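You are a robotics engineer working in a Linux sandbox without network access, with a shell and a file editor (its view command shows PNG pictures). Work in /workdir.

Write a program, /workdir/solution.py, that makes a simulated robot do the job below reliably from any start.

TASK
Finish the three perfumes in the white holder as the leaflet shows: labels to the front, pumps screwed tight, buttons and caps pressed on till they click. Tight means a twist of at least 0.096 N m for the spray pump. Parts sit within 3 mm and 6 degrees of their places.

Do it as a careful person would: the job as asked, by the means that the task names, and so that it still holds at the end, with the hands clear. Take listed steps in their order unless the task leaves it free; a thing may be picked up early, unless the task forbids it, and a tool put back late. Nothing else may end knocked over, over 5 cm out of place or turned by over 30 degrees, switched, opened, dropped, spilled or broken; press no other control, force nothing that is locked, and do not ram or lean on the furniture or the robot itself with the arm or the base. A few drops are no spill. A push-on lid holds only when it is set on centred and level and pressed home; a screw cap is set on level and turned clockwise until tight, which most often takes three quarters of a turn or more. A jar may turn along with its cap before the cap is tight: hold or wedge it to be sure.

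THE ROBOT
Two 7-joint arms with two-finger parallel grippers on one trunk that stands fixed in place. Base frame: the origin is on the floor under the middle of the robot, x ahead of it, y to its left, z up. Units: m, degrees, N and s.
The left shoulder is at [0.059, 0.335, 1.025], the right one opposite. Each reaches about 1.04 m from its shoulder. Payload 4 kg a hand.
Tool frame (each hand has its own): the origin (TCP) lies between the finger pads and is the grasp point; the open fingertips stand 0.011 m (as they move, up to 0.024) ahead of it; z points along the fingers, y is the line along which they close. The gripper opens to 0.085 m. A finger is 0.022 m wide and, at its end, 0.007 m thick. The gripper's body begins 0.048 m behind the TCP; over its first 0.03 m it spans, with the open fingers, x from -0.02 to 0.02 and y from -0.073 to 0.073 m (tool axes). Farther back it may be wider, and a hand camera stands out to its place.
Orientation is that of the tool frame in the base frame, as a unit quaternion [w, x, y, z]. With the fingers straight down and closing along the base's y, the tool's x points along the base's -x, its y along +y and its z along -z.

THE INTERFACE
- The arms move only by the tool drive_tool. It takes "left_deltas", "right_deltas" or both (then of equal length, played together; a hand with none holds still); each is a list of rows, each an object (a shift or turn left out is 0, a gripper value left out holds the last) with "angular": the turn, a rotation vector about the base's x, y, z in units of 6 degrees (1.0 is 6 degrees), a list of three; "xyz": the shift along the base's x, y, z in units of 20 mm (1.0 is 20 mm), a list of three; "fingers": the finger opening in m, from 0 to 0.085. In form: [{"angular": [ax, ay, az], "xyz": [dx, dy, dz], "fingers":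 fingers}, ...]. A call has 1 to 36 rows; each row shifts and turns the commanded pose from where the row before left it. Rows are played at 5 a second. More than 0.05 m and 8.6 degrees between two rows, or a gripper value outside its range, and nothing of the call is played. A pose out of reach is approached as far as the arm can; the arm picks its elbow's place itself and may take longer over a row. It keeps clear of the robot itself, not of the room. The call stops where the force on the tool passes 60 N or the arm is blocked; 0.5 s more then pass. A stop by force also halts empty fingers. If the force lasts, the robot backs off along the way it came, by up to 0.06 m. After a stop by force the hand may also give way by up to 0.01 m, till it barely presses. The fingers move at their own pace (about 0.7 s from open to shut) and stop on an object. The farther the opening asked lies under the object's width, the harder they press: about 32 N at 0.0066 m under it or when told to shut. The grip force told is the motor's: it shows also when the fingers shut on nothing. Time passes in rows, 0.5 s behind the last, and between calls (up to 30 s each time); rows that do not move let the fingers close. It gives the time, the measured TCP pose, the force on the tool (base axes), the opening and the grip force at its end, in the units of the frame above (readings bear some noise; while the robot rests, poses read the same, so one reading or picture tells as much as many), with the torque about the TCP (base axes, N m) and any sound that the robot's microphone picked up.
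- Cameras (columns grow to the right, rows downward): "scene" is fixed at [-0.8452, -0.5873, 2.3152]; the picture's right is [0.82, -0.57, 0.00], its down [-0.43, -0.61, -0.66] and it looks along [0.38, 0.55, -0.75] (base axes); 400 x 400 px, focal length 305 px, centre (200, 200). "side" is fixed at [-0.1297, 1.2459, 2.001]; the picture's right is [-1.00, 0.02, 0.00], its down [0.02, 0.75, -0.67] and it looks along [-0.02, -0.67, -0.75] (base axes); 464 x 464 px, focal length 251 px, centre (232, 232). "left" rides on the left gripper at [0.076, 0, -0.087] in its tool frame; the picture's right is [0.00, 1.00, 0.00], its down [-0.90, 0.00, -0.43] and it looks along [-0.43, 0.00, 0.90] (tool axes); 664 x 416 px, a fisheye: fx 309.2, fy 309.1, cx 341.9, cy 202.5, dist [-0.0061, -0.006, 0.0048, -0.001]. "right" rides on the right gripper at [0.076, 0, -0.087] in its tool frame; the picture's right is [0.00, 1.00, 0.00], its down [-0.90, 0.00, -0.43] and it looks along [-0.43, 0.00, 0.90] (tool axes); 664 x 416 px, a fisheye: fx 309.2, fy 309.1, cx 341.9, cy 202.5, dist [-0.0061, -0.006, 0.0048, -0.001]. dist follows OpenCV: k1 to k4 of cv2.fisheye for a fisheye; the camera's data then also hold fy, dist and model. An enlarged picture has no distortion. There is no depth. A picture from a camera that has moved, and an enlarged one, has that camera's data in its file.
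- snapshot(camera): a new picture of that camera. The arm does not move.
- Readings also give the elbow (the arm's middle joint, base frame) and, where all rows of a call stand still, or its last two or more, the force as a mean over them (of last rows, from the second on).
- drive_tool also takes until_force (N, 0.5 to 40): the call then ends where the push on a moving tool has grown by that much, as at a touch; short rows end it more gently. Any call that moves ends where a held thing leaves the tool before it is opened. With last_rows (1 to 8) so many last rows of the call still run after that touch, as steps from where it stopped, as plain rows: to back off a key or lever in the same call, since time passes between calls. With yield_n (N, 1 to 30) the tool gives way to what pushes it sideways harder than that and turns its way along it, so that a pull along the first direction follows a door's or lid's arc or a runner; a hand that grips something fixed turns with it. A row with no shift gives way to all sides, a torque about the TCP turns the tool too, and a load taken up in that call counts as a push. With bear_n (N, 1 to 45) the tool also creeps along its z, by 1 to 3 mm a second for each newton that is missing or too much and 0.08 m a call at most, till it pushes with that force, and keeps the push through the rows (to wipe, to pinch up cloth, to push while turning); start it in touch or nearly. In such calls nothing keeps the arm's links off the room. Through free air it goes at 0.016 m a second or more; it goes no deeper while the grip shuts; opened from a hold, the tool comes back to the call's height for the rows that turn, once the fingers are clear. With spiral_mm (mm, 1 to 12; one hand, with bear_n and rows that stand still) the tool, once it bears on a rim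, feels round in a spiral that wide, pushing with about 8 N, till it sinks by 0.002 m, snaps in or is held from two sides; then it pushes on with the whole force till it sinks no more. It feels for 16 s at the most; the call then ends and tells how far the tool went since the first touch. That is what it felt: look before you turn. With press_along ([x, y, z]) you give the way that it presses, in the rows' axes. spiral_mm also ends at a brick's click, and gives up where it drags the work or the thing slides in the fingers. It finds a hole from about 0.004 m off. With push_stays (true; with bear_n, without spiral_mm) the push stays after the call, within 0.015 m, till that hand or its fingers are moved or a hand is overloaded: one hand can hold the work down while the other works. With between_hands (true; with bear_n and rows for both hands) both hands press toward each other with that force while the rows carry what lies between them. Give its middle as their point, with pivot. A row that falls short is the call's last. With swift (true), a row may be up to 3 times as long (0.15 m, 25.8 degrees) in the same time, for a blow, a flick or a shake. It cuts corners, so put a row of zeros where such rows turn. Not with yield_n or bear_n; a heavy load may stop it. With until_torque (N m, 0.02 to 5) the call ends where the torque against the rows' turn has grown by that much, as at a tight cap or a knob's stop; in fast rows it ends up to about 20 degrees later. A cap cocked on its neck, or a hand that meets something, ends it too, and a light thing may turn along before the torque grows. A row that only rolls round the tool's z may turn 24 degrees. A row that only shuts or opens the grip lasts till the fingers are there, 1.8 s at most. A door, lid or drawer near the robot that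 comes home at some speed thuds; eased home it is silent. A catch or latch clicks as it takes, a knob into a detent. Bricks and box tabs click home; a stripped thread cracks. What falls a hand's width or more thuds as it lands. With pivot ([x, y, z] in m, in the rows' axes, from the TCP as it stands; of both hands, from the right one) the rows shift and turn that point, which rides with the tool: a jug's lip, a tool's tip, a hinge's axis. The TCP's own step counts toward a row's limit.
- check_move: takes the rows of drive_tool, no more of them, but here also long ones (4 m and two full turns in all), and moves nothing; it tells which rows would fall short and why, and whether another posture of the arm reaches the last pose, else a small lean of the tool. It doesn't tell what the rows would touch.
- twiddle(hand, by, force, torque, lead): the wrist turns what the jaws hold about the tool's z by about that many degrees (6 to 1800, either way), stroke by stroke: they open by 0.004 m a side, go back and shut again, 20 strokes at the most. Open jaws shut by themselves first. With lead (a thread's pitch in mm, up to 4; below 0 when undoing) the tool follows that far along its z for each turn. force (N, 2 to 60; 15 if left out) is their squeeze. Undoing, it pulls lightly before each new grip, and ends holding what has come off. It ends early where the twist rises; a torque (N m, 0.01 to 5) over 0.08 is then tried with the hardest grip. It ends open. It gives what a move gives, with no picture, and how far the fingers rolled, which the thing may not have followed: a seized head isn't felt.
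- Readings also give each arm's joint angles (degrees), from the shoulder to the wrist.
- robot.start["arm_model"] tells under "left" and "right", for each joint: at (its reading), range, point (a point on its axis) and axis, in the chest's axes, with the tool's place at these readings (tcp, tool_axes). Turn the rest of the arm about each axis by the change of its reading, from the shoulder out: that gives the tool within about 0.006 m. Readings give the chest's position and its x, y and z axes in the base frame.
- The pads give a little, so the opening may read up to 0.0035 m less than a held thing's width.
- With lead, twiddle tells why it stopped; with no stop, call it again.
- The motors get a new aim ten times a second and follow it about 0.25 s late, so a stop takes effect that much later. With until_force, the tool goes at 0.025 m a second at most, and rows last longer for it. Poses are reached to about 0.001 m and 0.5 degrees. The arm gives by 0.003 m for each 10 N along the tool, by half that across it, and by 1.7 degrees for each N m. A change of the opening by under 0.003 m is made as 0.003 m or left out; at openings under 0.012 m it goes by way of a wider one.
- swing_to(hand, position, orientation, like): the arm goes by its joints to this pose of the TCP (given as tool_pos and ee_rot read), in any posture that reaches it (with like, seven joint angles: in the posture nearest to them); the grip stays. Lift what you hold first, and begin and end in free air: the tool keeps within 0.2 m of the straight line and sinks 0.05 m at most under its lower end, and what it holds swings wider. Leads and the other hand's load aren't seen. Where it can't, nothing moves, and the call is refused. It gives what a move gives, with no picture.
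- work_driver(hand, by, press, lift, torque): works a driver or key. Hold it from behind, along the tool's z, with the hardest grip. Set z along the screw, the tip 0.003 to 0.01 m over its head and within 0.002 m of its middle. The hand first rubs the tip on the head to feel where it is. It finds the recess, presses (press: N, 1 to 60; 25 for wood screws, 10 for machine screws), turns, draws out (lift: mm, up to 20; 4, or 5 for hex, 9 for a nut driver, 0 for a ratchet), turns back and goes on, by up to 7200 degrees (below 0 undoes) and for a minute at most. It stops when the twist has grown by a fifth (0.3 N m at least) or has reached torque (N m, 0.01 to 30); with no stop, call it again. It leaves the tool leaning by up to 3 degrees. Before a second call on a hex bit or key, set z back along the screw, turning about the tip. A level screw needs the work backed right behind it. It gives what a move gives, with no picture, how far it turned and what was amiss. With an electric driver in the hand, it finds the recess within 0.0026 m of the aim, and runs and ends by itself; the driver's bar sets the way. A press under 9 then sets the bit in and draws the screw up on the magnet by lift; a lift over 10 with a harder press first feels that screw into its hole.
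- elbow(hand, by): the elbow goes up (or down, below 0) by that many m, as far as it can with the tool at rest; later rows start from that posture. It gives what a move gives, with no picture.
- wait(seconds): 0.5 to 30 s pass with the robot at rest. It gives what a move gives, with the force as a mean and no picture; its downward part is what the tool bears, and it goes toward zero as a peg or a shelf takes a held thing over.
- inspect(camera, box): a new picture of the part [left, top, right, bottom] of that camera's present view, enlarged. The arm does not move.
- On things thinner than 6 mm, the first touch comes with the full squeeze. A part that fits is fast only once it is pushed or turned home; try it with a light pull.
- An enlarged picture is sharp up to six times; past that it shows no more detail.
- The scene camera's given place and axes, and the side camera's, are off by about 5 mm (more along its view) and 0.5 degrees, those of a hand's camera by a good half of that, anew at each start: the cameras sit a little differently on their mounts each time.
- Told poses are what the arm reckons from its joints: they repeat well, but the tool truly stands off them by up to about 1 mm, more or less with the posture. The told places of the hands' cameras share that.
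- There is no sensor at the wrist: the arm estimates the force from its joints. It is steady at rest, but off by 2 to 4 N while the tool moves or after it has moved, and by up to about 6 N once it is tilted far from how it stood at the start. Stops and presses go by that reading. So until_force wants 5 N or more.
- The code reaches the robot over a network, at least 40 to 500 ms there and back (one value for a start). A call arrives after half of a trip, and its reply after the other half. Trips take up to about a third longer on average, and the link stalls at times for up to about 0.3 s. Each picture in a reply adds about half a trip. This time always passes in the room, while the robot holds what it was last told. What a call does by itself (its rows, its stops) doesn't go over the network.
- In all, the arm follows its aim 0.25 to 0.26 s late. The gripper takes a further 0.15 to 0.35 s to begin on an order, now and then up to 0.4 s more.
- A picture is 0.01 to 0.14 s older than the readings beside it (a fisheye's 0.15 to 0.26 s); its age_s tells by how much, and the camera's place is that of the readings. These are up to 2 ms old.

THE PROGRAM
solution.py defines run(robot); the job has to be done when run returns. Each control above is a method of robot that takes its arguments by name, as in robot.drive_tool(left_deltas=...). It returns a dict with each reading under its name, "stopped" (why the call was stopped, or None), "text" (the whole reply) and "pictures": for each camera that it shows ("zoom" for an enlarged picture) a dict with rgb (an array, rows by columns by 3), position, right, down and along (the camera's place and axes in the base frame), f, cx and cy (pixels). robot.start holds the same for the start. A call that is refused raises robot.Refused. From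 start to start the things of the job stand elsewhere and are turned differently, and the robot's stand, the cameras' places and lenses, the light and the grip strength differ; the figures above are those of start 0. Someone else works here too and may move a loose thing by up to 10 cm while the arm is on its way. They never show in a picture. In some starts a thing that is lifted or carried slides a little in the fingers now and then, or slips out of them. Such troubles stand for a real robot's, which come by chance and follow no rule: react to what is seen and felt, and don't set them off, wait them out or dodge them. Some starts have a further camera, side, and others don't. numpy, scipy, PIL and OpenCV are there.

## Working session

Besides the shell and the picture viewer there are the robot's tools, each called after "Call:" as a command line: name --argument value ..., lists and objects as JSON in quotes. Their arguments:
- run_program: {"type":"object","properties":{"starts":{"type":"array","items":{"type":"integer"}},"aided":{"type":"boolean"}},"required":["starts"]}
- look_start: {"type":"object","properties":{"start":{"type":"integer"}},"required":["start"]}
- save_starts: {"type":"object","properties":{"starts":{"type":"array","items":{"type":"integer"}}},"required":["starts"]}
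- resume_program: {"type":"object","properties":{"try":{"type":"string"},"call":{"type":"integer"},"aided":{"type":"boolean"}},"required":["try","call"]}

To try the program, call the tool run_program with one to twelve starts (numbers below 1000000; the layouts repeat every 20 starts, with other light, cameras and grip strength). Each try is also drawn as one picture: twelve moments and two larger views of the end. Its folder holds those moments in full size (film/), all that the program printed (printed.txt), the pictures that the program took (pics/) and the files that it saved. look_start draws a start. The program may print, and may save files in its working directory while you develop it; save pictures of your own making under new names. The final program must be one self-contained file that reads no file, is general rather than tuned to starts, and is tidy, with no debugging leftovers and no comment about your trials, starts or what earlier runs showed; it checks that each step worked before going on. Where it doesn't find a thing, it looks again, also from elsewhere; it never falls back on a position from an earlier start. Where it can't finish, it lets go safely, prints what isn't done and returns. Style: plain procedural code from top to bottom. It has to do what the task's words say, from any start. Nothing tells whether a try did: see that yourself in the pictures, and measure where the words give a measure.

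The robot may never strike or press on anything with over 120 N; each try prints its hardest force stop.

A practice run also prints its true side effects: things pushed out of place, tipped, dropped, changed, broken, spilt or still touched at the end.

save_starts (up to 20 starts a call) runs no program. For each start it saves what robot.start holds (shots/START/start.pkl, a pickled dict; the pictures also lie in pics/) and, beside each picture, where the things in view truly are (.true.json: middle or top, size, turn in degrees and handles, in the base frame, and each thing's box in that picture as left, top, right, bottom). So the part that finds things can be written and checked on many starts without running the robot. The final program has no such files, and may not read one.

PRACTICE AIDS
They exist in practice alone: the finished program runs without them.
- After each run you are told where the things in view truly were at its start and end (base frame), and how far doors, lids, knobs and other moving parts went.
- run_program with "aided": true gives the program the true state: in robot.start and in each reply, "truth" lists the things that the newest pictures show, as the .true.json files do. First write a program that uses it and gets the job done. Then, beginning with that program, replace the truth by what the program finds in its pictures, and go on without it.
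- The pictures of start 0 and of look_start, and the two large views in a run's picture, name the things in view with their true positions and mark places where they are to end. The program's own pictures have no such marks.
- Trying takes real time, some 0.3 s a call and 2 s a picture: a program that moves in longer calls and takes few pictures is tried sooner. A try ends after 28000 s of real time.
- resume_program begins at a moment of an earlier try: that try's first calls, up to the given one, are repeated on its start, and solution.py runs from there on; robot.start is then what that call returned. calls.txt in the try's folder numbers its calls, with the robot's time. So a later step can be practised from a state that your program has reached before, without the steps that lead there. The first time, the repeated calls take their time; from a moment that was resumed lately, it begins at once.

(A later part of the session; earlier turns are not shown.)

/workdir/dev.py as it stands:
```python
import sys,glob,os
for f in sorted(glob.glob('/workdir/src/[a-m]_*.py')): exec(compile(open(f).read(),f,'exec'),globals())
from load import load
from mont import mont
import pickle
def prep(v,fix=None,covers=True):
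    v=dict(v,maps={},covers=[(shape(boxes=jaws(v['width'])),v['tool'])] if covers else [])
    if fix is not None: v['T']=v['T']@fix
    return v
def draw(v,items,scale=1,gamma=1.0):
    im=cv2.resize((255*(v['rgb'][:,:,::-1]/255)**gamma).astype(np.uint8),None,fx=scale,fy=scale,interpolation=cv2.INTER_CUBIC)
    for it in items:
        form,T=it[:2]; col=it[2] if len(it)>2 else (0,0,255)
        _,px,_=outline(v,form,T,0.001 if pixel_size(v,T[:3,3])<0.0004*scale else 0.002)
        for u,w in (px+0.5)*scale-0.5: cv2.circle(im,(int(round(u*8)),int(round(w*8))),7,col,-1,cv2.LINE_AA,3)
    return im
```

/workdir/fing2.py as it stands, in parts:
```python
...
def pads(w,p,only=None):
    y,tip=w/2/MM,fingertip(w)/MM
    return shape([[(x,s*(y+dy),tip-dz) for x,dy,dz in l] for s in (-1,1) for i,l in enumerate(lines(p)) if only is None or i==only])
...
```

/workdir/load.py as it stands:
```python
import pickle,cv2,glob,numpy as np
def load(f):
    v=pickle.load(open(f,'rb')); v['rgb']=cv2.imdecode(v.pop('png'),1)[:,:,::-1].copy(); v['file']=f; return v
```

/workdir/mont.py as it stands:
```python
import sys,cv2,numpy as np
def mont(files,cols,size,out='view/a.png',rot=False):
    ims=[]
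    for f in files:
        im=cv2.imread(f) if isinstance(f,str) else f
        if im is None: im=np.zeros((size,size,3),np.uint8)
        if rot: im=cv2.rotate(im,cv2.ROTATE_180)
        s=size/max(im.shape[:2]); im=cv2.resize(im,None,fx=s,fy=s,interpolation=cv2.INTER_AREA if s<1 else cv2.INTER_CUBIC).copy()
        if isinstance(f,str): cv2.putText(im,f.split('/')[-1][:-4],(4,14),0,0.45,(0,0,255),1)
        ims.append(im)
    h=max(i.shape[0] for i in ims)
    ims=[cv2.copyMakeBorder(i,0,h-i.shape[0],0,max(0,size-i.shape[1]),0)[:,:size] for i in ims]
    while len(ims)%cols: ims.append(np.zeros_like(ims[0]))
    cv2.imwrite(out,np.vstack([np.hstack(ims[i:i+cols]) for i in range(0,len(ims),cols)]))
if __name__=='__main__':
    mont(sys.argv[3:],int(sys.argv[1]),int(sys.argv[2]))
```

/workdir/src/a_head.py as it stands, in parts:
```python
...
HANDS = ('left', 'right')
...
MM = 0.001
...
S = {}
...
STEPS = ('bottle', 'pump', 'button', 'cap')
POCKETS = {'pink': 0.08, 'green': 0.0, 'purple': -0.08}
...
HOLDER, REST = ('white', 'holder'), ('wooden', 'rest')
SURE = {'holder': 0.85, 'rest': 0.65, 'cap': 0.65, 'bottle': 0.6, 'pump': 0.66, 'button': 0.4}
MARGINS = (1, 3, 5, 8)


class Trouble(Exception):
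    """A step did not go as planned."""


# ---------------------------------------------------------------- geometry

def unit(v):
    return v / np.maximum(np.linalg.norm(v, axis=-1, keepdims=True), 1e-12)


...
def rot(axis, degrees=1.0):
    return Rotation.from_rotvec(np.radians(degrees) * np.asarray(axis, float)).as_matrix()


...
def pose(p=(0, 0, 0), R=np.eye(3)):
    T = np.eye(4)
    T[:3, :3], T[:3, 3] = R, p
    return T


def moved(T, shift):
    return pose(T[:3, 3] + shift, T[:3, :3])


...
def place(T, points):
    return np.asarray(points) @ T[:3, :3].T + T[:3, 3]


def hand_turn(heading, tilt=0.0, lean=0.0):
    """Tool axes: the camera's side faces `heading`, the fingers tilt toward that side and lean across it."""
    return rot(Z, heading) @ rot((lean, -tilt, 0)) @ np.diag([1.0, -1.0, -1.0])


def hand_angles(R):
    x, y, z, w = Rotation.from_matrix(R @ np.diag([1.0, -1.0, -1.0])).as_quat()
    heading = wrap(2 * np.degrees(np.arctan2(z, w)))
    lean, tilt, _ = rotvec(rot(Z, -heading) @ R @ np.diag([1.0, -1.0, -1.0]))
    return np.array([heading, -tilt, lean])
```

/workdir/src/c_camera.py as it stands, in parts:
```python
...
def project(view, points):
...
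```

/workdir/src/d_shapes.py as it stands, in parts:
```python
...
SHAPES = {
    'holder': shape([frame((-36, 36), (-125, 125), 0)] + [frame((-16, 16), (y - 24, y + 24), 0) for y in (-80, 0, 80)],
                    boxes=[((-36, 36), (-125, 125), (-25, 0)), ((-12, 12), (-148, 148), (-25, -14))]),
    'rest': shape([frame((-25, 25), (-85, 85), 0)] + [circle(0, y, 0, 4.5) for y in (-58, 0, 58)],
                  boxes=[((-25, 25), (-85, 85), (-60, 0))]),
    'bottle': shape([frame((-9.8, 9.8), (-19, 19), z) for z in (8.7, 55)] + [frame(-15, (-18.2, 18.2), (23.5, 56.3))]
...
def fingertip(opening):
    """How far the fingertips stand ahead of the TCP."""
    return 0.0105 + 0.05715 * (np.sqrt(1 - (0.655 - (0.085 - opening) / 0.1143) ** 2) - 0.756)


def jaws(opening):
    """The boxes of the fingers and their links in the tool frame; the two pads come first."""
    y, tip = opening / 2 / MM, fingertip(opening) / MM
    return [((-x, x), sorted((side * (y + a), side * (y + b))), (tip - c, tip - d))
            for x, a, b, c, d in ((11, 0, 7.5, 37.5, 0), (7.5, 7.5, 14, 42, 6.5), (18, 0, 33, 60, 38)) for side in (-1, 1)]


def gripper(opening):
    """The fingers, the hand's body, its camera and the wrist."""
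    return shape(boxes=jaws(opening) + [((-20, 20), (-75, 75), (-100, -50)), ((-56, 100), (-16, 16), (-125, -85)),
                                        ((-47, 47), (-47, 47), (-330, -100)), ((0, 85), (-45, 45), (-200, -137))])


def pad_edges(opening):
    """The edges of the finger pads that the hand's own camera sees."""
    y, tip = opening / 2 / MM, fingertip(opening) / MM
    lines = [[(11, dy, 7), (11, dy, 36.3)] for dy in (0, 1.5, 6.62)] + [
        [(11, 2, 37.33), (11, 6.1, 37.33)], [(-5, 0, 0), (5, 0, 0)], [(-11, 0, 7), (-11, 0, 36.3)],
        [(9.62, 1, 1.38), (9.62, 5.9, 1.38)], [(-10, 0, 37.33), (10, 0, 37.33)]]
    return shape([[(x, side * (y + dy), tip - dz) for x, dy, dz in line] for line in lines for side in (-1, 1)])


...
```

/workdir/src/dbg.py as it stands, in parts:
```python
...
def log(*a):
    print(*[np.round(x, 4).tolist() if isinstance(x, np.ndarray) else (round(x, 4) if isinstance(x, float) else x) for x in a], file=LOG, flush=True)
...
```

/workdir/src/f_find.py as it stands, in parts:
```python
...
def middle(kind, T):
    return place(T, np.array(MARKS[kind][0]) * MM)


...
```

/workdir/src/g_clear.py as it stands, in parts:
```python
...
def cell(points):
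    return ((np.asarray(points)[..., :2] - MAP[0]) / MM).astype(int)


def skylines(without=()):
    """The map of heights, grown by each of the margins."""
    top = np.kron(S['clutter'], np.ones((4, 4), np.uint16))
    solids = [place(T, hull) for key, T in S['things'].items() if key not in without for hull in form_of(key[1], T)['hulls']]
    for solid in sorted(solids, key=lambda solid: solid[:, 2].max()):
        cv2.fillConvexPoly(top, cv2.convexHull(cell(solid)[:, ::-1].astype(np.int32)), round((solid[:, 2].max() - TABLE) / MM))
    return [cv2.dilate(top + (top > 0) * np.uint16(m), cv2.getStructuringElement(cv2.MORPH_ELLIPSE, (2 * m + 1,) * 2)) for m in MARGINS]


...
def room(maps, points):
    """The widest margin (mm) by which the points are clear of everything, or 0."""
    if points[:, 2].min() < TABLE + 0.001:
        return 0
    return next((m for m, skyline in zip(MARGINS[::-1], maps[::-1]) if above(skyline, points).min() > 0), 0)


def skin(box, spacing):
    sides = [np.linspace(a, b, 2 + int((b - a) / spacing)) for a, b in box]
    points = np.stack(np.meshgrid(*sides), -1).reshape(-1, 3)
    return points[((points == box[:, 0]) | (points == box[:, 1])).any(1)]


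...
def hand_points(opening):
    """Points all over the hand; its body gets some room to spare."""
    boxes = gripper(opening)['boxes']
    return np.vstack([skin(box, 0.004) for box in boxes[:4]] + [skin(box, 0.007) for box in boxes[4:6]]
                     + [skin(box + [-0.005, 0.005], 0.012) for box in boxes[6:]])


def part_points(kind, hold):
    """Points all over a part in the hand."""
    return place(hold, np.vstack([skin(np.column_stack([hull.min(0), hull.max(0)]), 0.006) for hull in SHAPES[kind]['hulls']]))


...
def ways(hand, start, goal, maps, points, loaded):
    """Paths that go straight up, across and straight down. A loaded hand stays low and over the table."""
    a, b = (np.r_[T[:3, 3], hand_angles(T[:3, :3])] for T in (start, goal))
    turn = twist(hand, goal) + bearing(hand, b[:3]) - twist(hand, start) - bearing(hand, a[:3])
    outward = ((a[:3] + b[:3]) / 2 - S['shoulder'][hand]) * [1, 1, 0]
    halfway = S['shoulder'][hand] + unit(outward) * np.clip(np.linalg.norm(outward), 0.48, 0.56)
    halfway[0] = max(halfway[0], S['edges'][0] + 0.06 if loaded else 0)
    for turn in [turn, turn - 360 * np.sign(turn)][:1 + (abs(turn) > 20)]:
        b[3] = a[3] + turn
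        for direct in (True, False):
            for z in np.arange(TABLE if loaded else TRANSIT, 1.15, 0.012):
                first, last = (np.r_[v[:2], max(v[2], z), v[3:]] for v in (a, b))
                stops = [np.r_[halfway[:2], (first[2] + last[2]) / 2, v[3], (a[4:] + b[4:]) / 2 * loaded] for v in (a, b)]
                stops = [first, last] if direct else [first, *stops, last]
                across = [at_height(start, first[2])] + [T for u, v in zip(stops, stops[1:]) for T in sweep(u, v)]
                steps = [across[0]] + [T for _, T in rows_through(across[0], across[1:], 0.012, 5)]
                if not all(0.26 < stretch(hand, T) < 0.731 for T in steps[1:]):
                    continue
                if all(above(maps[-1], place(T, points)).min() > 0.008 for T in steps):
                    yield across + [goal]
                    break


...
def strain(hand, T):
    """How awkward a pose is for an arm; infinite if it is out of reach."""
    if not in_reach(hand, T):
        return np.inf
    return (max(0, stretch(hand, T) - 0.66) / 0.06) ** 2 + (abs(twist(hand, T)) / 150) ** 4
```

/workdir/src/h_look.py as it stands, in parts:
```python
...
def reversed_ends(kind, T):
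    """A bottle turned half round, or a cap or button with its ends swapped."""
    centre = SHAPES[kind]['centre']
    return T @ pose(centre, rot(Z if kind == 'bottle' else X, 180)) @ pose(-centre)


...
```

```bash
cd /workdir; python - <<'E'
s=open('src/a_head.py').read()
s=s.replace("MARGINS = (1, 3, 5, 8)\n","""MARGINS = (1, 3, 5, 8)
CRAMP = {0: np.inf, 1: 2.5, 3: 1.0, 5: 0.4, 8: 0.0}
HOVER = 0.05

# In mm: what each part goes on, how high its foot sits on that, and how far above its seat it first meets it.
SEATS = {'bottle': ('holder', -17, 17), 'pump': ('bottle', 68, 66), 'button': ('pump', 22, 6), 'cap': ('pump', 1, 37)}

# In mm: a part's width, the stretch of its axis that the pads may hold, how low they come and how far past the axis.
GRIPS = {'bottle': (46, (25, 64), (42, 30), (11, 17)), 'pump': (22.2, (2, 15), (3,), (5, 7, 11, 16)),
         'button': (13, (1, 15), (0.5,), (4.5, 11, 15)), 'cap': (32, (8, 44), (9, 20), (11, 14))}
""")
open('src/a_head.py','w').write(s)
E
cat > src/i_plan.py <<'E'


# ----------------------------------------------------------- planning grasps

def support(key):
    colour, kind = key
    return HOLDER if kind == 'bottle' else (colour, SEATS[kind][0])


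def seat(key, below=None):
    """Where a part belongs on the thing below it."""
    colour, kind = key
    below = S['things'][support(key)] if below is None else below
    return below @ pose((0, POCKETS[colour] * (kind == 'bottle'), SEATS[kind][1] * MM))


def pad_pose(span, tilt, low, depth):
    """The tool in a part's frame, with the pads' lowest corner at `low` and their foremost `depth` past the axis."""
    R, side = hand_turn(0, tilt), np.copysign(1, tilt)
    corners = np.array([(-0.011, 0, fingertip(span)), (0.011, 0, fingertip(span))]) @ R.T
    return pose((side * (depth - (side * corners[:, 0]).max()), 0, low - corners[:, 2].min()), R)


def with_openings(kind, G, span, cost):
    """A grasp with the fingers opened wide, and with them opened just enough."""
    spins = [0] if kind == 'bottle' else range(0, 360, 15)
    return [dict(G=G, span=span, opening=round(span + spare, 3), spins=spins, cost=cost + extra)
            for spare, extra in ((0.011, 0), (0.006, 0.7))]


@functools.cache
def fitting_grasps(kind):
    """The grasps in which a part can be put in its place."""
    width_mm, (bottom, top), lows, depths = GRIPS[kind]
    sides = ((0, 46), (180, 46), (90, 30), (270, 30)) if kind == 'bottle' else ((0, width_mm),)
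    found = []
    for (turn, span), tilt, low, depth in itertools.product(sides, (0, 20, 40, 60, 70, 80, -20, -40, -60, -70, -80), lows, depths):
        G = pose(R=rot(Z, turn)) @ pad_pose(span * MM, tilt, low * MM, depth * MM)
        x, _, z = place(np.linalg.inv(G), np.outer(np.arange(bottom, top) + 0.5, Z) * MM).T
        contact = ((abs(x) < 0.0105) & (z < fingertip(span * MM) - 0.0005)).sum()
        if contact >= 6:
            cost = 2 * max(0, 1 - contact / min(top - bottom, 20)) + abs(tilt) / 150 + 1.2 * (tilt < 0) + 0.01 * abs(depth - 11)
            found += with_openings(kind, G, span * MM, cost)
    return found


@functools.cache
def shifting_grasps(kind):
    """The grasps in which a part can be set down elsewhere: also from its other end, end to end, or by its tube."""
    found = list(fitting_grasps(kind))
    length = SHAPES[kind]['corners'][:, 2].max()
    if kind in ('cap', 'button'):
        found += [dict(way, G=reversed_ends(kind, np.eye(4)) @ way['G']) for way in found]
        reach = fingertip(length) - GRIPS[kind][3][0] * MM
        for flip in (90, -90):
            found += with_openings(kind, pose((reach, 0, length / 2), rot(X, flip) @ hand_turn(0, -90)), length, 0.5)
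    if kind == 'pump':
        for tilt, low in itertools.product((60, 75, 90, 105, 120, -60, -75, -90, -105, -120), (-38, -52)):
            found += with_openings(kind, pad_pose(0.003, tilt, low * MM, 0.008), 0.003, 1.0)
    return found


def way_out(U):
    """The steepest way up along the pads."""
    return unit(Z - U[:3, 1] * U[2, 1])


def stand_off(key, U, hold):
    """The shift from the seat at which the camera sees the seat past the fingers and the part in them."""
    kind = key[1]
    across = U[:3, :3] @ (0.753, 0, 0.658)
    raised = (SEATS[kind][2] + 10) * MM * Z
    points = place(U @ hold, np.vstack([SHAPES[kind]['corners'], SHAPES[kind]['centre'] + 0.012 * across @ (U @ hold)[:3, :3]]))
    overlap = ((points + raised - seat(key)[:3, 3]) @ across).max() + 0.016 - 0.008 * across[2]
    away = np.r_[-across[:2], max(-across[2], 0)]
    return raised + away * max(overlap, 0) / -(away @ across)


def cramp(maps, U, shifts, points):
    """What it costs that the points come close to other things while the tool moves by these shifts."""
    return CRAMP[room(maps, (place(U, points) + np.array(shifts)[:, None]).reshape(-1, 3))]


def stances(T, way, maps, key=None):
    """The poses that hold a part at T in this grasp (with `key`: on its seat), as (cost, hand, pose), the best first."""
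    hold, found = np.linalg.inv(way['G']), []
    points = np.vstack([hand_points(way['opening']), hand_points(way['span'])[:700]])
    for spin in way['spins']:
        U = T @ pose(R=rot(Z, spin)) @ way['G']
        if U[2, 2] > -0.15 or abs(U[2, 1]) > 0.6:
            continue
        away = stand_off(key, U, hold) if key else HOVER * way_out(U)
        efforts = [(max(strain(hand, U), strain(hand, moved(U, away))), hand) for hand in HANDS]
        if min(efforts)[0] < np.inf:
            cost = cramp(maps, U, [0 * Z, away * 0.4, away], points) + 3 * abs(U[2, 1])
            if key:
                cost += cramp(maps, U, [away, away * [0.5, 0.5, 1]], part_points(key[1], hold))
            else:
                cost += 1.5 * (1 + U[2, 2])
            found += [(cost + effort, hand, U) for effort, hand in efforts if cost + effort < np.inf]
    return sorted(found, key=lambda stance: stance[0])


def own_stack(key):
    return [other for other in S['fitted'] if other[0] == key[0]] + [key]


def plans(key, grasps, targets=None):
    """Ways to bring a part to its seat, or to one of the targets: (cost, hand, grasp, pick pose, put pose), the best first."""
    here, there, found = skylines([key]), skylines([key] if targets else own_stack(key)), []
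    for way in grasps:
        picks = stances(S['things'][key], way, here)
        if picks:
            puts = [put for T in targets for put in stances(T, way, there)] if targets else stances(seat(key), way, there, key)
            for hand in HANDS:
                for pick, put in itertools.product([pick for pick in picks if pick[1] == hand][:2],
                                                   sorted((put for put in puts if put[1] == hand), key=lambda put: put[0])[:5:2]):
                    found.append((way['cost'] + pick[0] + put[0] + 0.2 * (hand not in S['out']), hand, way, pick[2], put[2]))
    return sorted(found, key=lambda plan: plan[0])
E
cat > t13.py <<'E'
from data import *
import time
S.update(shoulder={'left':np.array([0.059,0.335,1.025]),'right':np.array([0.059,-0.335,1.025])},out=set(HANDS))
for s in [int(a) for a in sys.argv[1:]]:
    S.update(pickle.load(open(f'/tmp/world{s}.pkl','rb'))); S['fitted']={HOLDER}; out=[]; t=time.time()
    for kind in STEPS:
        for c in ('purple','green','pink'):
            key=(c,kind); P=plans(key,fitting_grasps(kind))
            if not P: out.append('%s %s NONE'%key)
            else:
                cost,hand,way,U,V=P[0]
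                out.append('%s%s %s %.1f t%d'%(c[:2],kind[:3],hand[0],cost,round(hand_angles(V[:3,:3])[1]))) if cost>1.6 or s==0 else None
            S['things'][key]=seat(key); S['fitted'].add(key)
    print(s,'%.0fs'%(time.time()-t),' | '.join(out),flush=True)
E
(OMP_NUM_THREADS=1 python t13.py 0 1 2 3 4 5 6 7 8 9 > /tmp/a.txt 2>&1 &  OMP_NUM_THREADS=1 python t13.py 10 11 12 13 14 15 16 17 18 19 > /tmp/b.txt 2>&1; wait); cat /tmp/a.txt /tmp/b.txt; python -c "
from dev import *
print(len(hand_points(0.03)),[len(skin(b,0.004)) for b in gripper(0.03)['boxes'][:4]], [len(fitting_grasps(k)) for k in STEPS])"
```

```text
0 8s pubot l 0.1 t0 | grbot l 0.2 t0 | pibot l 1.4 t20 | pupum l 1.4 t0 | green pump NONE | pipum l 1.7 t20 | purple button NONE | green button NONE | pink button NONE | purple cap NONE | green cap NONE | picap r 1.1 t80
1 8s pupum r 1.7 t20 | green pump NONE | pipum r 1.8 t20 | purple button NONE | pucap l 5.0 t-80 | green cap NONE | pink cap NONE
2 8s grpum r 1.7 t20 | pipum r 2.7 t-80 | purple button NONE | pink button NONE | picap r 1.7 t80
3 9s pupum r 3.2 t20 | green pump NONE | pipum r 3.5 t40 | grbut l 2.5 t80 | pink button NONE | pucap l 3.9 t-80 | green cap NONE
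4 9s purple bottle NONE | grpum r 1.7 t20 | pink pump NONE | purple cap NONE
5 5s pink bottle NONE | pupum r 1.7 t20 | green pump NONE | pink pump NONE | green button NONE | pink button NONE | green cap NONE | pink cap NONE
6 9s pupum r 1.6 t0 | green pump NONE | pipum r 1.7 t20 | green button NONE | pink button NONE | grcap r 1.9 t70 | picap r 2.1 t-70
7 8s pibot l 3.4 t0 | pupum r 1.7 t20 | pipum r 1.8 t20 | pubut r 2.8 t-80 | pucap r 1.7 t80 | green cap NONE
8 9s grbot l 2.6 t20 | pupum r 1.7 t20 | grpum l 2.4 t80 | pipum l 1.9 t20 | pibut l 2.8 t80 | pink cap NONE
9 7s pupum r 1.7 t20 | pink pump NONE | green button NONE | purple cap NONE | picap r 2.3 t-80
10 10s grpum r 2.6 t80 | pipum r 1.7 t20 | purple button NONE | grbut l 1.7 t80 | pink button NONE | purple cap NONE | grcap r 2.2 t-60
11 8s purple pump NONE | green pump NONE | pipum l 1.7 t20 | pubut l 2.2 t-80 | green button NONE | grcap l 3.7 t-80 | picap r 2.2 t70
12 10s pupum r 1.7 t20 | grpum l 1.6 t0 | pipum r 2.1 t80 | green cap NONE
13 7s pupum r 1.7 t20 | green button NONE | green cap NONE
14 6s pubot l 2.6 t0 | pibot l 2.4 t20 | pupum r 3.2 t20 | pink pump NONE | pink button NONE | pucap r 1.7 t70 | green cap NONE | pink cap NONE
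15 8s grbot r 3.0 t-40 | pupum r 3.2 t20 | green pump NONE | pipum l 3.5 t40 | purple button NONE | green button NONE | pink button NONE | purple cap NONE | grcap r 2.0 t60 | pink cap NONE
16 10s pupum r 1.7 t20 | pipum r 1.8 t20 | pubut l 1.9 t80 | grcap r 2.1 t70 | picap r 1.7 t70
17 7s purple pump NONE | pipum r 3.5 t40 | purple button NONE | pibut l 1.8 t80 | purple cap NONE | pink cap NONE
18 8s pupum r 3.2 t20 | green pump NONE | pipum l 3.5 t20 | purple cap NONE | green cap NONE
19 9s pupum l 3.2 t20 | green pump NONE | pipum r 3.3 t20 | pink button NONE | purple cap NONE | pink cap NONE
2892 [186, 186, 126, 126] [352, 68, 54, 88]
```

```bash
cd /workdir; cat > t14.py <<'E'
from data import *
S.update(shoulder={'left':np.array([0.059,0.335,1.025]),'right':np.array([0.059,-0.335,1.025])},out=set(HANDS))
s=int(sys.argv[1]); want=tuple(sys.argv[2:4])
S.update(pickle.load(open(f'/tmp/world{s}.pkl','rb'))); S['fitted']={HOLDER}
for kind in STEPS:
    for c in ('purple','green','pink'):
        key=(c,kind)
        if key==want:
            T=S['things'][key]; print(np.round(T,3))
            here,there=skylines([key]),skylines(own_stack(key))
            for way in fitting_grasps(kind)[::2]:
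                a=stances(T,way,here); b=stances(seat(key),way,there,key)
                print(np.round(hand_angles(way['G'][:3,:3])[1]),np.round(way['G'][:3,3]*1000),'%.1f'%way['cost'],[(round(float(x[0]),1),x[1][0]) for x in a[:3]],[(round(float(x[0]),1),x[1][0],round(hand_angles(x[2][:3,:3])[0])) for x in b[:3]])
            sys.exit()
        S['things'][key]=seat(key); S['fitted'].add(key)
E
python t14.py 0 green button
```

```text
[[ 1.    -0.     0.     0.568]
 [ 0.     1.     0.     0.167]
 [ 0.     0.     1.     0.74 ]
 [ 0.     0.     0.     1.   ]]
-0.0 [-6.  0. 25.] 0.1 [] [(0.0, 'l', -15), (0.0, 'l', 0), (0.0, 'l', -30)]
-0.0 [ 0.  0. 25.] 0.0 [] [(0.0, 'l', -15), (0.0, 'l', 0), (0.0, 'l', -30)]
-0.0 [ 4.  0. 25.] 0.0 [] [(0.0, 'l', -15), (0.0, 'l', 0), (0.0, 'l', -30)]
20.0 [-14.   0.  27.] 1.1 [] [(0.0, 'l', -15), (0.0, 'l', 0), (0.0, 'l', -30)]
20.0 [-8.  0. 27.] 0.7 [] [(0.0, 'l', -15), (0.0, 'l', 0), (0.0, 'l', -30)]
20.0 [-4.  0. 27.] 0.5 [] [(0.0, 'l', -15), (0.0, 'l', 0), (0.0, 'l', -30)]
40.0 [-13.   0.  26.] 1.0 [] [(0.0, 'r', 45), (0.0, 'l', -15), (0.0, 'l', 0)]
40.0 [-9.  0. 26.] 0.6 [] [(0.0, 'r', 45), (0.0, 'l', -15), (0.0, 'l', 0)]
60.0 [-16.   0.  22.] 0.5 [] [(0.0, 'l', -15), (0.0, 'l', 0), (0.0, 'r', 30)]
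60.0 [-12.   0.  22.] 0.7 [] [(0.0, 'l', -15), (0.0, 'l', 0), (0.0, 'r', 30)]
70.0 [-16.   0.  19.] 0.6 [] [(0.0, 'l', -15), (0.0, 'l', 0), (0.0, 'r', 30)]
70.0 [-12.   0.  19.] 0.9 [] [(0.0, 'l', -15), (0.0, 'l', 0), (0.0, 'r', 30)]
80.0 [-21.   0.  16.] 0.6 [] [(0.0, 'r', 30), (0.0, 'l', -30), (0.0, 'l', 15)]
80.0 [-15.   0.  16.] 0.7 [] [(0.0, 'l', 0), (0.0, 'r', 30), (0.0, 'l', -30)]
80.0 [-11.   0.  16.] 0.9 [] [(0.0, 'l', -15), (0.0, 'l', 0), (0.0, 'r', 30)]
-20.0 [14.  0. 27.] 2.3 [] [(0.1, 'l', 75), (0.2, 'l', -105), (0.2, 'l', 90)]
-20.0 [ 8.  0. 27.] 1.9 [] [(0.1, 'l', 75), (0.2, 'l', -105), (0.2, 'l', -90)]
-20.0 [ 4.  0. 27.] 1.7 [] [(0.1, 'l', 75), (0.2, 'l', -90), (0.2, 'l', -105)]
-40.0 [13.  0. 26.] 2.2 [] [(0.2, 'l', -105), (0.2, 'l', 90), (0.3, 'l', -120)]
-40.0 [ 9.  0. 26.] 1.8 [] [(0.2, 'l', -105), (0.2, 'l', 90), (0.3, 'l', -120)]
-60.0 [16.  0. 22.] 1.7 [] [(0.2, 'l', 90), (0.3, 'l', 105), (0.5, 'l', 120)]
-60.0 [12.  0. 22.] 1.9 [] [(0.2, 'l', -105), (0.2, 'l', 90), (0.3, 'l', 105)]
-70.0 [16.  0. 19.] 1.8 [] [(0.2, 'l', 90), (0.3, 'l', 105), (0.7, 'r', 180)]
-70.0 [12.  0. 19.] 2.1 [] [(0.6, 'l', 90), (0.7, 'r', 180), (0.7, 'l', 105)]
-80.0 [21.  0. 16.] 1.8 [] [(0.7, 'r', 180), (0.7, 'l', -150), (1.1, 'r', -165)]
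-80.0 [15.  0. 16.] 1.9 [] [(0.7, 'r', 180), (0.8, 'l', -150), (1.1, 'r', -165)]
-80.0 [11.  0. 16.] 2.1 [] [(0.7, 'r', 180), (0.8, 'l', -150), (1.1, 'r', -165)]
```

```bash
cd /workdir; sed -i "s/'button': (13, (1, 15), (0.5,), (4.5, 11, 15))/'button': (13, (1, 15), (0, 2.5), (4.5, 11, 15))/" src/a_head.py; python t14.py 0 green pump | awk '!/\] [0-9.]* \[\]/' ; python t14.py 0 purple cap | awk '!/\] [0-9.]* \[\]/';  python t14.py 0 purple button | awk '!/\] [0-9.]* \[\]/'; python mont.py 2 800 /tmp/map0.png /tmp/map15.png
```

```text
[[ 0.21  -0.546  0.811  0.588]
 [-0.137 -0.838 -0.528  0.061]
 [ 0.968  0.    -0.25   0.755]
 [ 0.     0.     0.     1.   ]]
[[-0.     0.911  0.412  0.735]
 [-0.    -0.412  0.911 -0.114]
 [ 1.     0.     0.     0.756]
 [ 0.     0.     0.     1.   ]]
[[-0.    -0.765  0.644  0.61 ]
 [ 0.    -0.644 -0.765  0.247]
 [ 1.     0.     0.     0.746]
 [ 0.     0.     0.     1.   ]]
```

View /workdir/view/a.png

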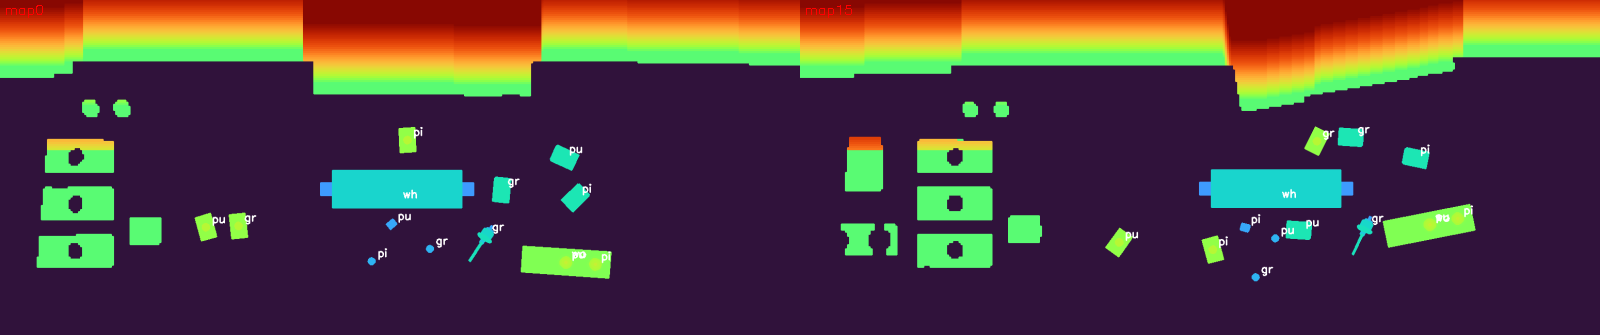

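```bash
cd /workdir; grep -l "zoom.* g 90" runs/*/log.txt; python - <<'E'
from dev import *
d=os.path.dirname(os.popen('grep -l "zoom.* g 90" runs/*/log.txt').read().split()[-1])
ims=[]
for f,(hd,w) in zip(sorted(glob.glob(d+'/v*.pkl')),((90, 0.085), (90, 0.045), (90, 0.013), (0, 0.045))):
    v=load(f); T=pose((0.6,-0.2,0.95),hand_turn(hd,0)); im=(255*(v['rgb'][:,:,::-1]/255)**0.55).astype(np.uint8).copy()
    for b in gripper(w)['boxes']:
        if hd==90: x=np.clip(0,*b[0]); P=[(x,b[1][i],b[2][j]) for i,j in((0,0),(1,0),(1,1),(0,1))]
        else: y=np.clip(0,*b[1]); P=[(b[0][i],y,b[2][j]) for i,j in((0,0),(1,0),(1,1),(0,1))]
        cv2.polylines(im,[np.round(project(v,place(T,P))).astype(np.int32)],True,(0,0,255),1)
    ims.append(im)
mont([ims[0],ims[2],ims[3]],3,560)
E
```

```text
runs/018_start1/log.txt
```

View /workdir/view/a.png

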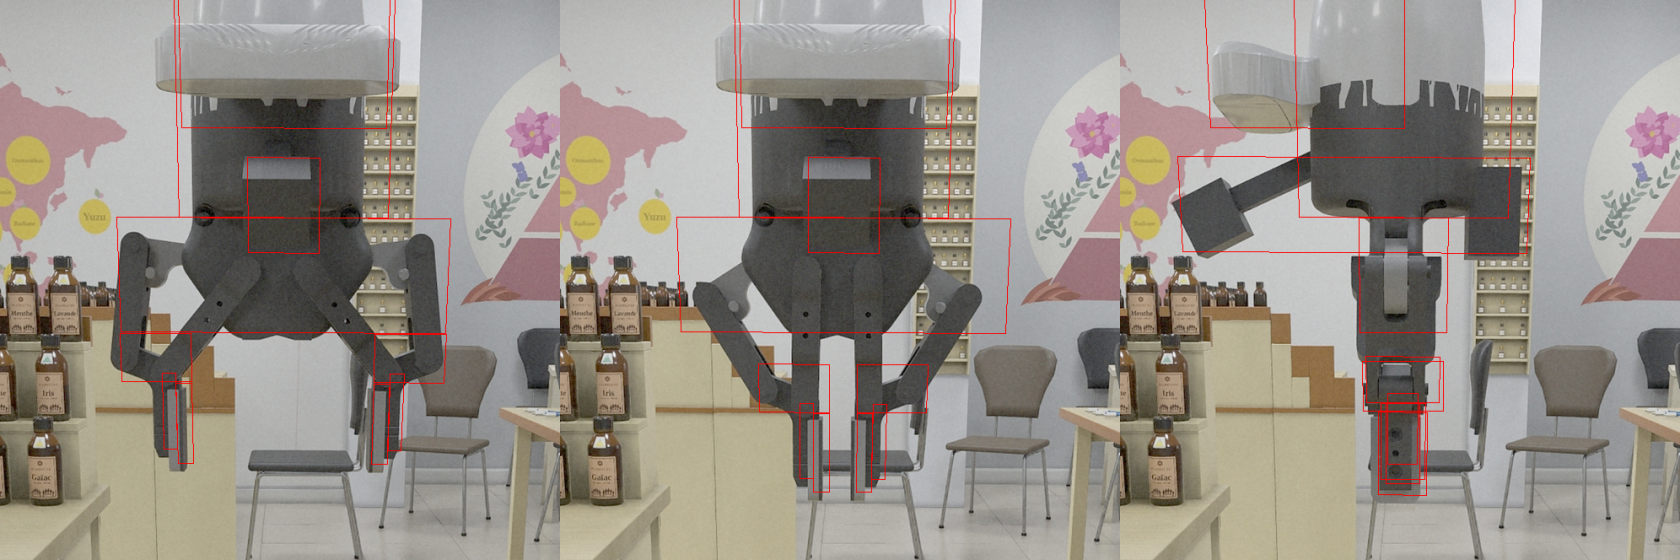

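```bash
cd /workdir; python - <<'E'
s=open('src/d_shapes.py').read()
a=s.index("def gripper("); b=s.index("def pad_edges")
s=s[:a]+'''def gripper(opening):
    """The boxes of the fingers, their outer links, the hand's body, its camera and the wrist."""
    y, z = np.linspace((opening / 2 / MM + 33, fingertip(opening) / MM - 45), (min(74, 63 + 200 * opening), -64 - 280 * opening), 4).T
    links = [((-19, 19), (-y[n + 1], y[n + 1]), (z[n + 1] if n < 2 else -100, z[n])) for n in range(3)]
    return np.array(jaws(opening) + links + [((-56, 100), (-16, 16), (-125, -83)), ((-45, 45), (-45, 45), (-250, -100)),
                                             ((0, 85), (-47, 47), (-175, -137)), ((-60, 60), (-60, 60), (-370, -250))]) * MM


'''+s[b:]
open('src/d_shapes.py','w').write(s)
s=open('src/g_clear.py').read()
s=s.replace("""    boxes = gripper(opening)['boxes']
    return np.vstack([skin(box, 0.004) for box in boxes[:4]] + [skin(box, 0.007) for box in boxes[4:6]]
                     + [skin(box + [-0.005, 0.005], 0.012) for box in boxes[6:]])""",
"""    boxes = gripper(opening)
    return np.vstack([skin(box, 0.004) for box in boxes[:4]] + [skin(box, 0.008) for box in boxes[4:9]]
                     + [skin(box + [-0.004, 0.004], 0.013) for box in boxes[9:]])""")
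open('src/g_clear.py','w').write(s)
s=open('src/i_plan.py').read()
s=s.replace("(0, 20, 40, 60, 70, 80, -20, -40, -60, -70, -80), lows","TILTS, lows")
s=s.replace("abs(tilt) / 150 + 1.2","abs(tilt) / 150 + (abs(tilt) / 100) ** 8 + 1.2")
s=s.replace("if U[2, 2] > -0.15 or abs(U[2, 1]) > 0.6:","if U[2, 2] > (0.2 if key else -0.15) or abs(U[2, 1]) > 0.45:")
s=s.replace("""    spins = [0] if kind == 'bottle' else range(0, 360, 15)
    return [dict(G=G, span=span, opening=round(span + spare, 3), spins=spins, cost=cost + extra)
            for spare, extra in ((0.011, 0), (0.006, 0.7))]""","""    return [dict(G=G, span=span, opening=round(span + spare, 3), kind=kind, cost=cost + extra)
            for spare, extra in ((0.011, 0), (0.006, 0.7))]""")
s=s.replace("for spin in way['spins']:","for spin in [0] if way['kind'] == 'bottle' else range(0, 360, 15 if abs(T[2, 2]) > 0.9 else 6):")
s=s.replace("[:700]","[:400]")
open('src/i_plan.py','w').write(s)
s=open('src/a_head.py').read()
s=s.replace("HOVER = 0.05\n","HOVER = 0.05\nTILTS = (0, 20, 40, 60, 70, 80, 90, 100, -20, -40, -60, -70, -80, -90)\n")
s=s.replace("(9, 20), (11, 14))","(9, 20), (5, 11, 14))").replace("(3,), (5, 7, 11, 16))","(3,), (4, 6.5, 11, 16))").replace("(0, 2.5), (4.5, 11, 15))","(0, 2.5), (3.3, 4.7, 11, 15))")
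open('src/a_head.py','w').write(s)
E
cat > p2.sh <<'E'
(OMP_NUM_THREADS=1 python $1 0 1 2 3 4 5 6 7 8 9 > /tmp/a.txt 2>&1 &  OMP_NUM_THREADS=1 python $1 10 11 12 13 14 15 16 17 18 19 > /tmp/b.txt 2>&1; wait); cat /tmp/a.txt /tmp/b.txt
E
sed -i 's/cost>1.6 or s==0/cost>2.5/' t13.py; bash p2.sh t13.py
```

```text
0 15s 
1 15s grpum r 3.8 t90 | pucap l 3.6 t-80 | grcap r 2.5 t90
2 17s 
3 18s pupum r 3.2 t20 | green pump NONE | pipum r 3.5 t40
4 18s purple bottle NONE | pink pump NONE | pucap r 3.5 t80
5 14s pink bottle NONE | green pump NONE | pink pump NONE | grcap r 3.1 t80
6 19s 
7 17s pibot l 3.4 t0
8 19s grbot l 2.6 t20 | pibut r 2.9 t90
9 16s pink pump NONE
10 19s pucap r 3.6 t80
11 16s purple pump NONE | green pump NONE | grcap l 3.2 t-80
12 19s 
13 15s green button NONE | green cap NONE
14 13s pubot l 2.6 t0 | pupum r 3.2 t20 | pink pump NONE | green cap NONE
15 18s grbot r 3.0 t-40 | pupum r 3.2 t20 | green pump NONE | pipum l 3.5 t40
16 19s 
17 14s purple pump NONE | pipum r 3.5 t40 | pubut l 4.0 t80 | pucap l 3.1 t90 | picap r 2.7 t90
18 16s pupum r 3.2 t20 | grpum l 3.0 t80 | pipum l 3.5 t20 | purple cap NONE | grcap r 7.0 t-40
19 17s pupum l 3.2 t20 | green pump NONE | pipum r 3.3 t20 | pink button NONE | pink cap NONE
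```

```bash
cd /workdir; sed -i 's/(top > 0) \* np.uint16(m)/(top > 0) * np.uint16(min(m, 2))/; s/place(T, points)).min() > 0.008/place(T, points)).min() > 0.014/' src/g_clear.py; cat > t15.py <<'E'
from data import *
import time
S.update(shoulder={'left':np.array([0.059,0.335,1.025]),'right':np.array([0.059,-0.335,1.025])},out=set(HANDS))
for s in [int(a) for a in sys.argv[1:]]:
    S.update(pickle.load(open(f'/tmp/world{s}.pkl','rb'))); S['fitted']={HOLDER}; out=[]; t=time.time()
    for kind in STEPS:
        for c in ('purple','green','pink'):
            key=(c,kind); P=plans(key,fitting_grasps(kind))
            if not P or P[0][0]>3.3:
                T=S['things'][key]; m=skylines()[0]; i,j=cell(middle(kind,T))
                im=cv2.applyColorMap(np.clip(np.sqrt(m)*15,0,255).astype(np.uint8),cv2.COLORMAP_TURBO)
                cv2.arrowedLine(im,(j,i),(int(j+40*T[1,2]),int(i+40*T[0,2])),(255,255,255),1)
                im=np.ascontiguousarray(im[i-130:i+130,j-130:j+130][::-1,::-1])
                here=skylines([key]); n=sum(len(stances(T,w,here)) for w in fitting_grasps(kind)); n2=sorted([x[0]+w['cost'] for w in shifting_grasps(kind) for x in stances(T,w,here)]+[99])[0]
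                cv2.putText(im,'%d %s %s %s'%(s,c,kind,'%.1f'%P[0][0] if P else ''),(4,16),0,0.5,(255,255,255),1)
                cv2.putText(im,'%.2f %.2f n%d sh%.1f'%(*T[:2,3],n,n2),(4,250),0,0.5,(255,255,255),1)
                cv2.imwrite(f'/tmp/none_{s:02d}_{c}{kind}.png',im)
            S['things'][key]=seat(key); S['fitted'].add(key)
E
rm -f /tmp/none_*; bash p2.sh t15.py; python -c "
from mont import *; import glob
mont([cv2.imread(f) for f in sorted(glob.glob('/tmp/none_*'))],6,260)"
```

```text
(no output)
```

View /workdir/view/a.png

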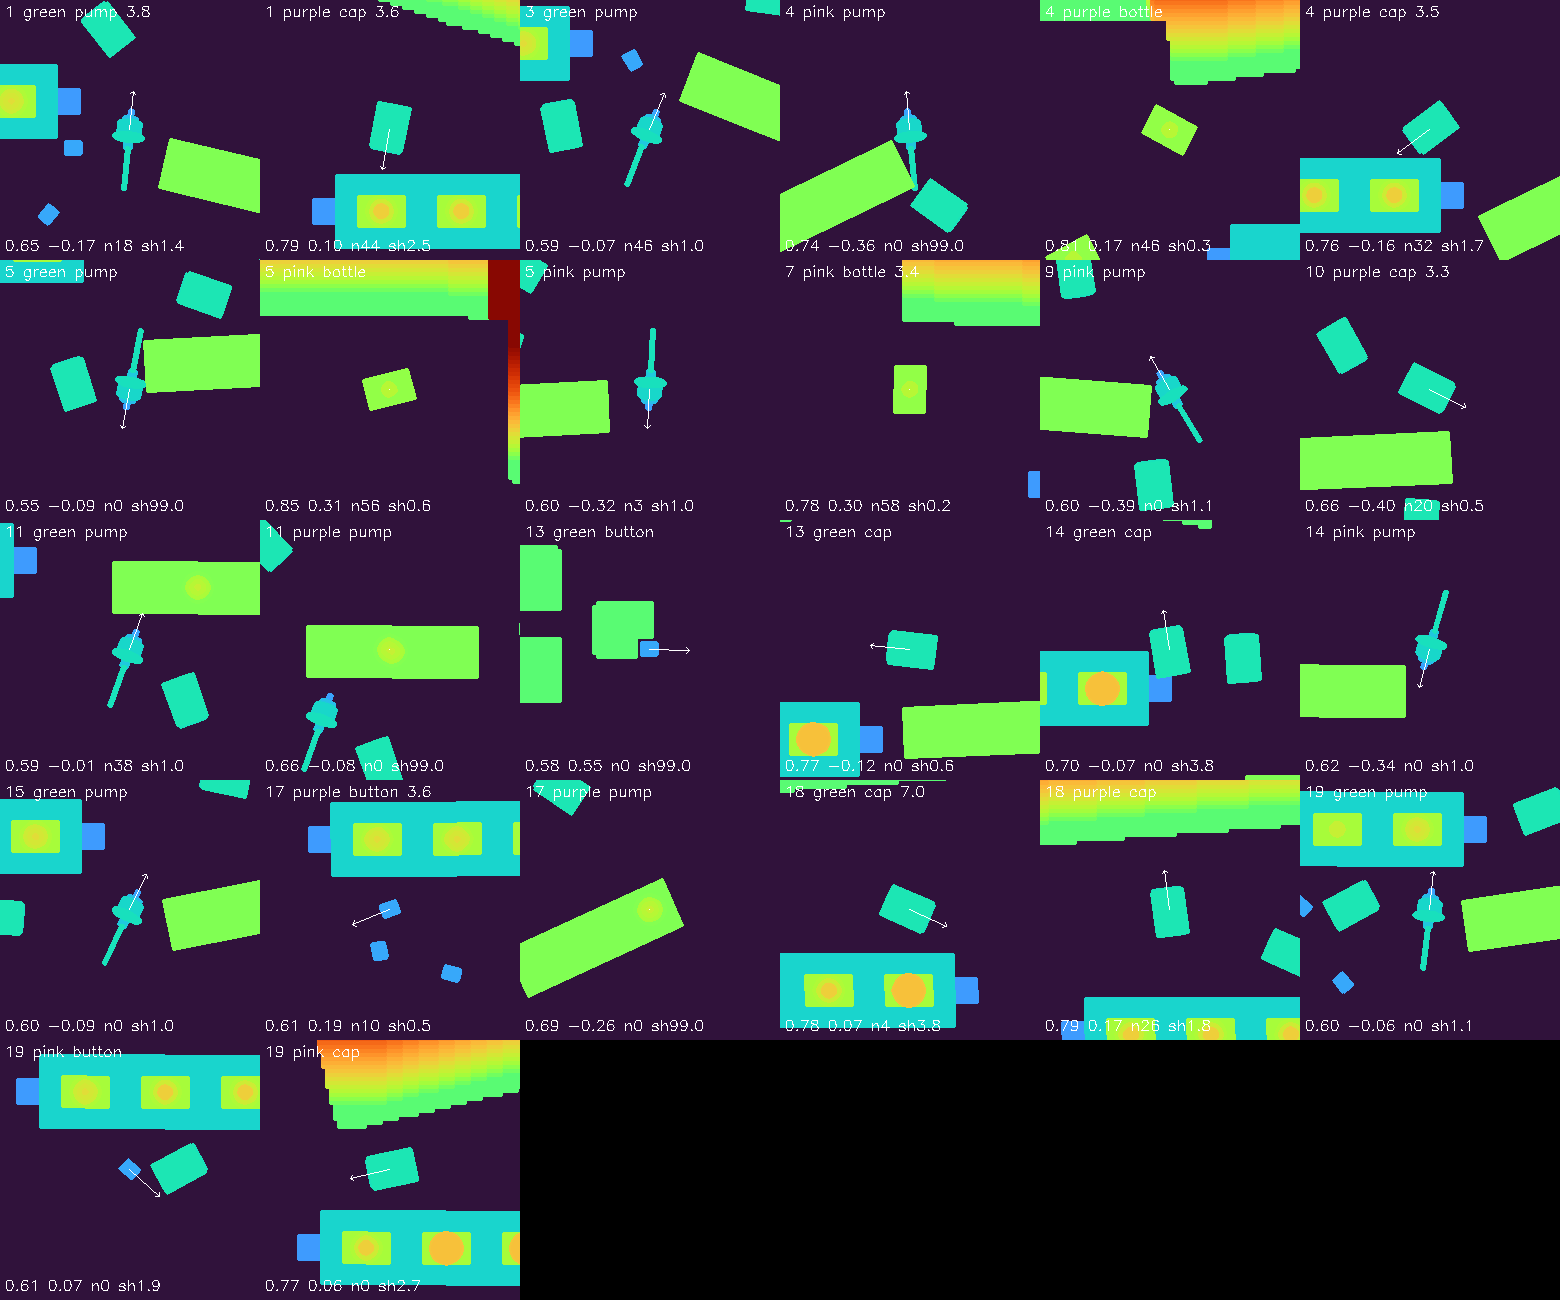

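```bash
cd /workdir; python t14.py 3 green pump | awk '!/\] [0-9.]* \[\]/' | cut -c1-150;  python t14.py 11 purple pump | head -6| cut -c1-150; python t14.py 18 purple cap | awk '!/\] [0-9.]* \[\]/'| cut -c1-150; python - <<'E'
import pickle,numpy as np
for s in (11,17):
    w=pickle.load(open(f'/tmp/world{s}.pkl','rb')); print({k:np.round(T[:3,3],4).tolist() for k,T in w['things'].items() if k[1] in('pump','rest')})
E
```

```text
[[ 0.233 -0.365  0.901  0.591]
 [-0.091 -0.931 -0.353 -0.071]
 [ 0.968  0.    -0.25   0.755]
 [ 0.     0.     0.     1.   ]]
100.0 [-22.   0.  10.] 1.9 [(0.0, 'r'), (0.3, 'r'), (0.3, 'r')] []
100.0 [-19.   0.  10.] 1.7 [(0.0, 'r'), (0.3, 'r'), (0.3, 'r')] []
100.0 [-15.   0.  10.] 1.7 [(0.0, 'r'), (0.8, 'l')] []
[[ 1.     0.006  0.     0.657]
 [-0.006  1.     0.    -0.081]
 [ 0.     0.     1.     0.8  ]
 [ 0.     0.     0.     1.   ]]
-0.0 [-7.  0. 27.] 0.4 [] [(0.0, 'l', -15), (0.0, 'l', -30), (0.0, 'l', 0)]
-0.0 [-4.  0. 27.] 0.4 [] [(0.1, 'l', -15), (0.1, 'l', -30), (0.1, 'l', 0)]
[[-0.     0.137  0.991  0.785]
 [-0.    -0.991  0.137  0.167]
 [ 1.     0.     0.     0.756]
 [ 0.     0.     0.     1.   ]]
100.0 [-20.   0.  16.] 1.7 [(0.9, 'l'), (1.0, 'l'), (1.0, 'l')] []
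100.0 [-14.   0.  16.] 1.7 [(0.9, 'l'), (0.9, 'l')] []
100.0 [-11.   0.  16.] 1.7 [(0.9, 'l')] []
100.0 [-20.   0.  27.] 1.7 [(1.2, 'l'), (1.2, 'l'), (1.3, 'l')] []
100.0 [-14.   0.  27.] 1.7 [(1.2, 'l')] []
100.0 [-11.   0.  27.] 1.7 [(1.3, 'l')] []
{('wooden', 'rest'): [0.6551, -0.0846, 0.8001], ('green', 'pump'): [0.5864, -0.0134, 0.7548], ('purple', 'pump'): [0.6571, -0.0814, 0.8001], ('pink', 'pump'): [0.6557, -0.084, 0.8001]}
{('wooden', 'rest'): [0.662, -0.2032, 0.8], ('pink', 'pump'): [0.6905, -0.2586, 0.8], ('green', 'pump'): [0.5404, -0.0201, 0.7548], ('purple', 'pump'): [0.6903, -0.2575, 0.8]}
```

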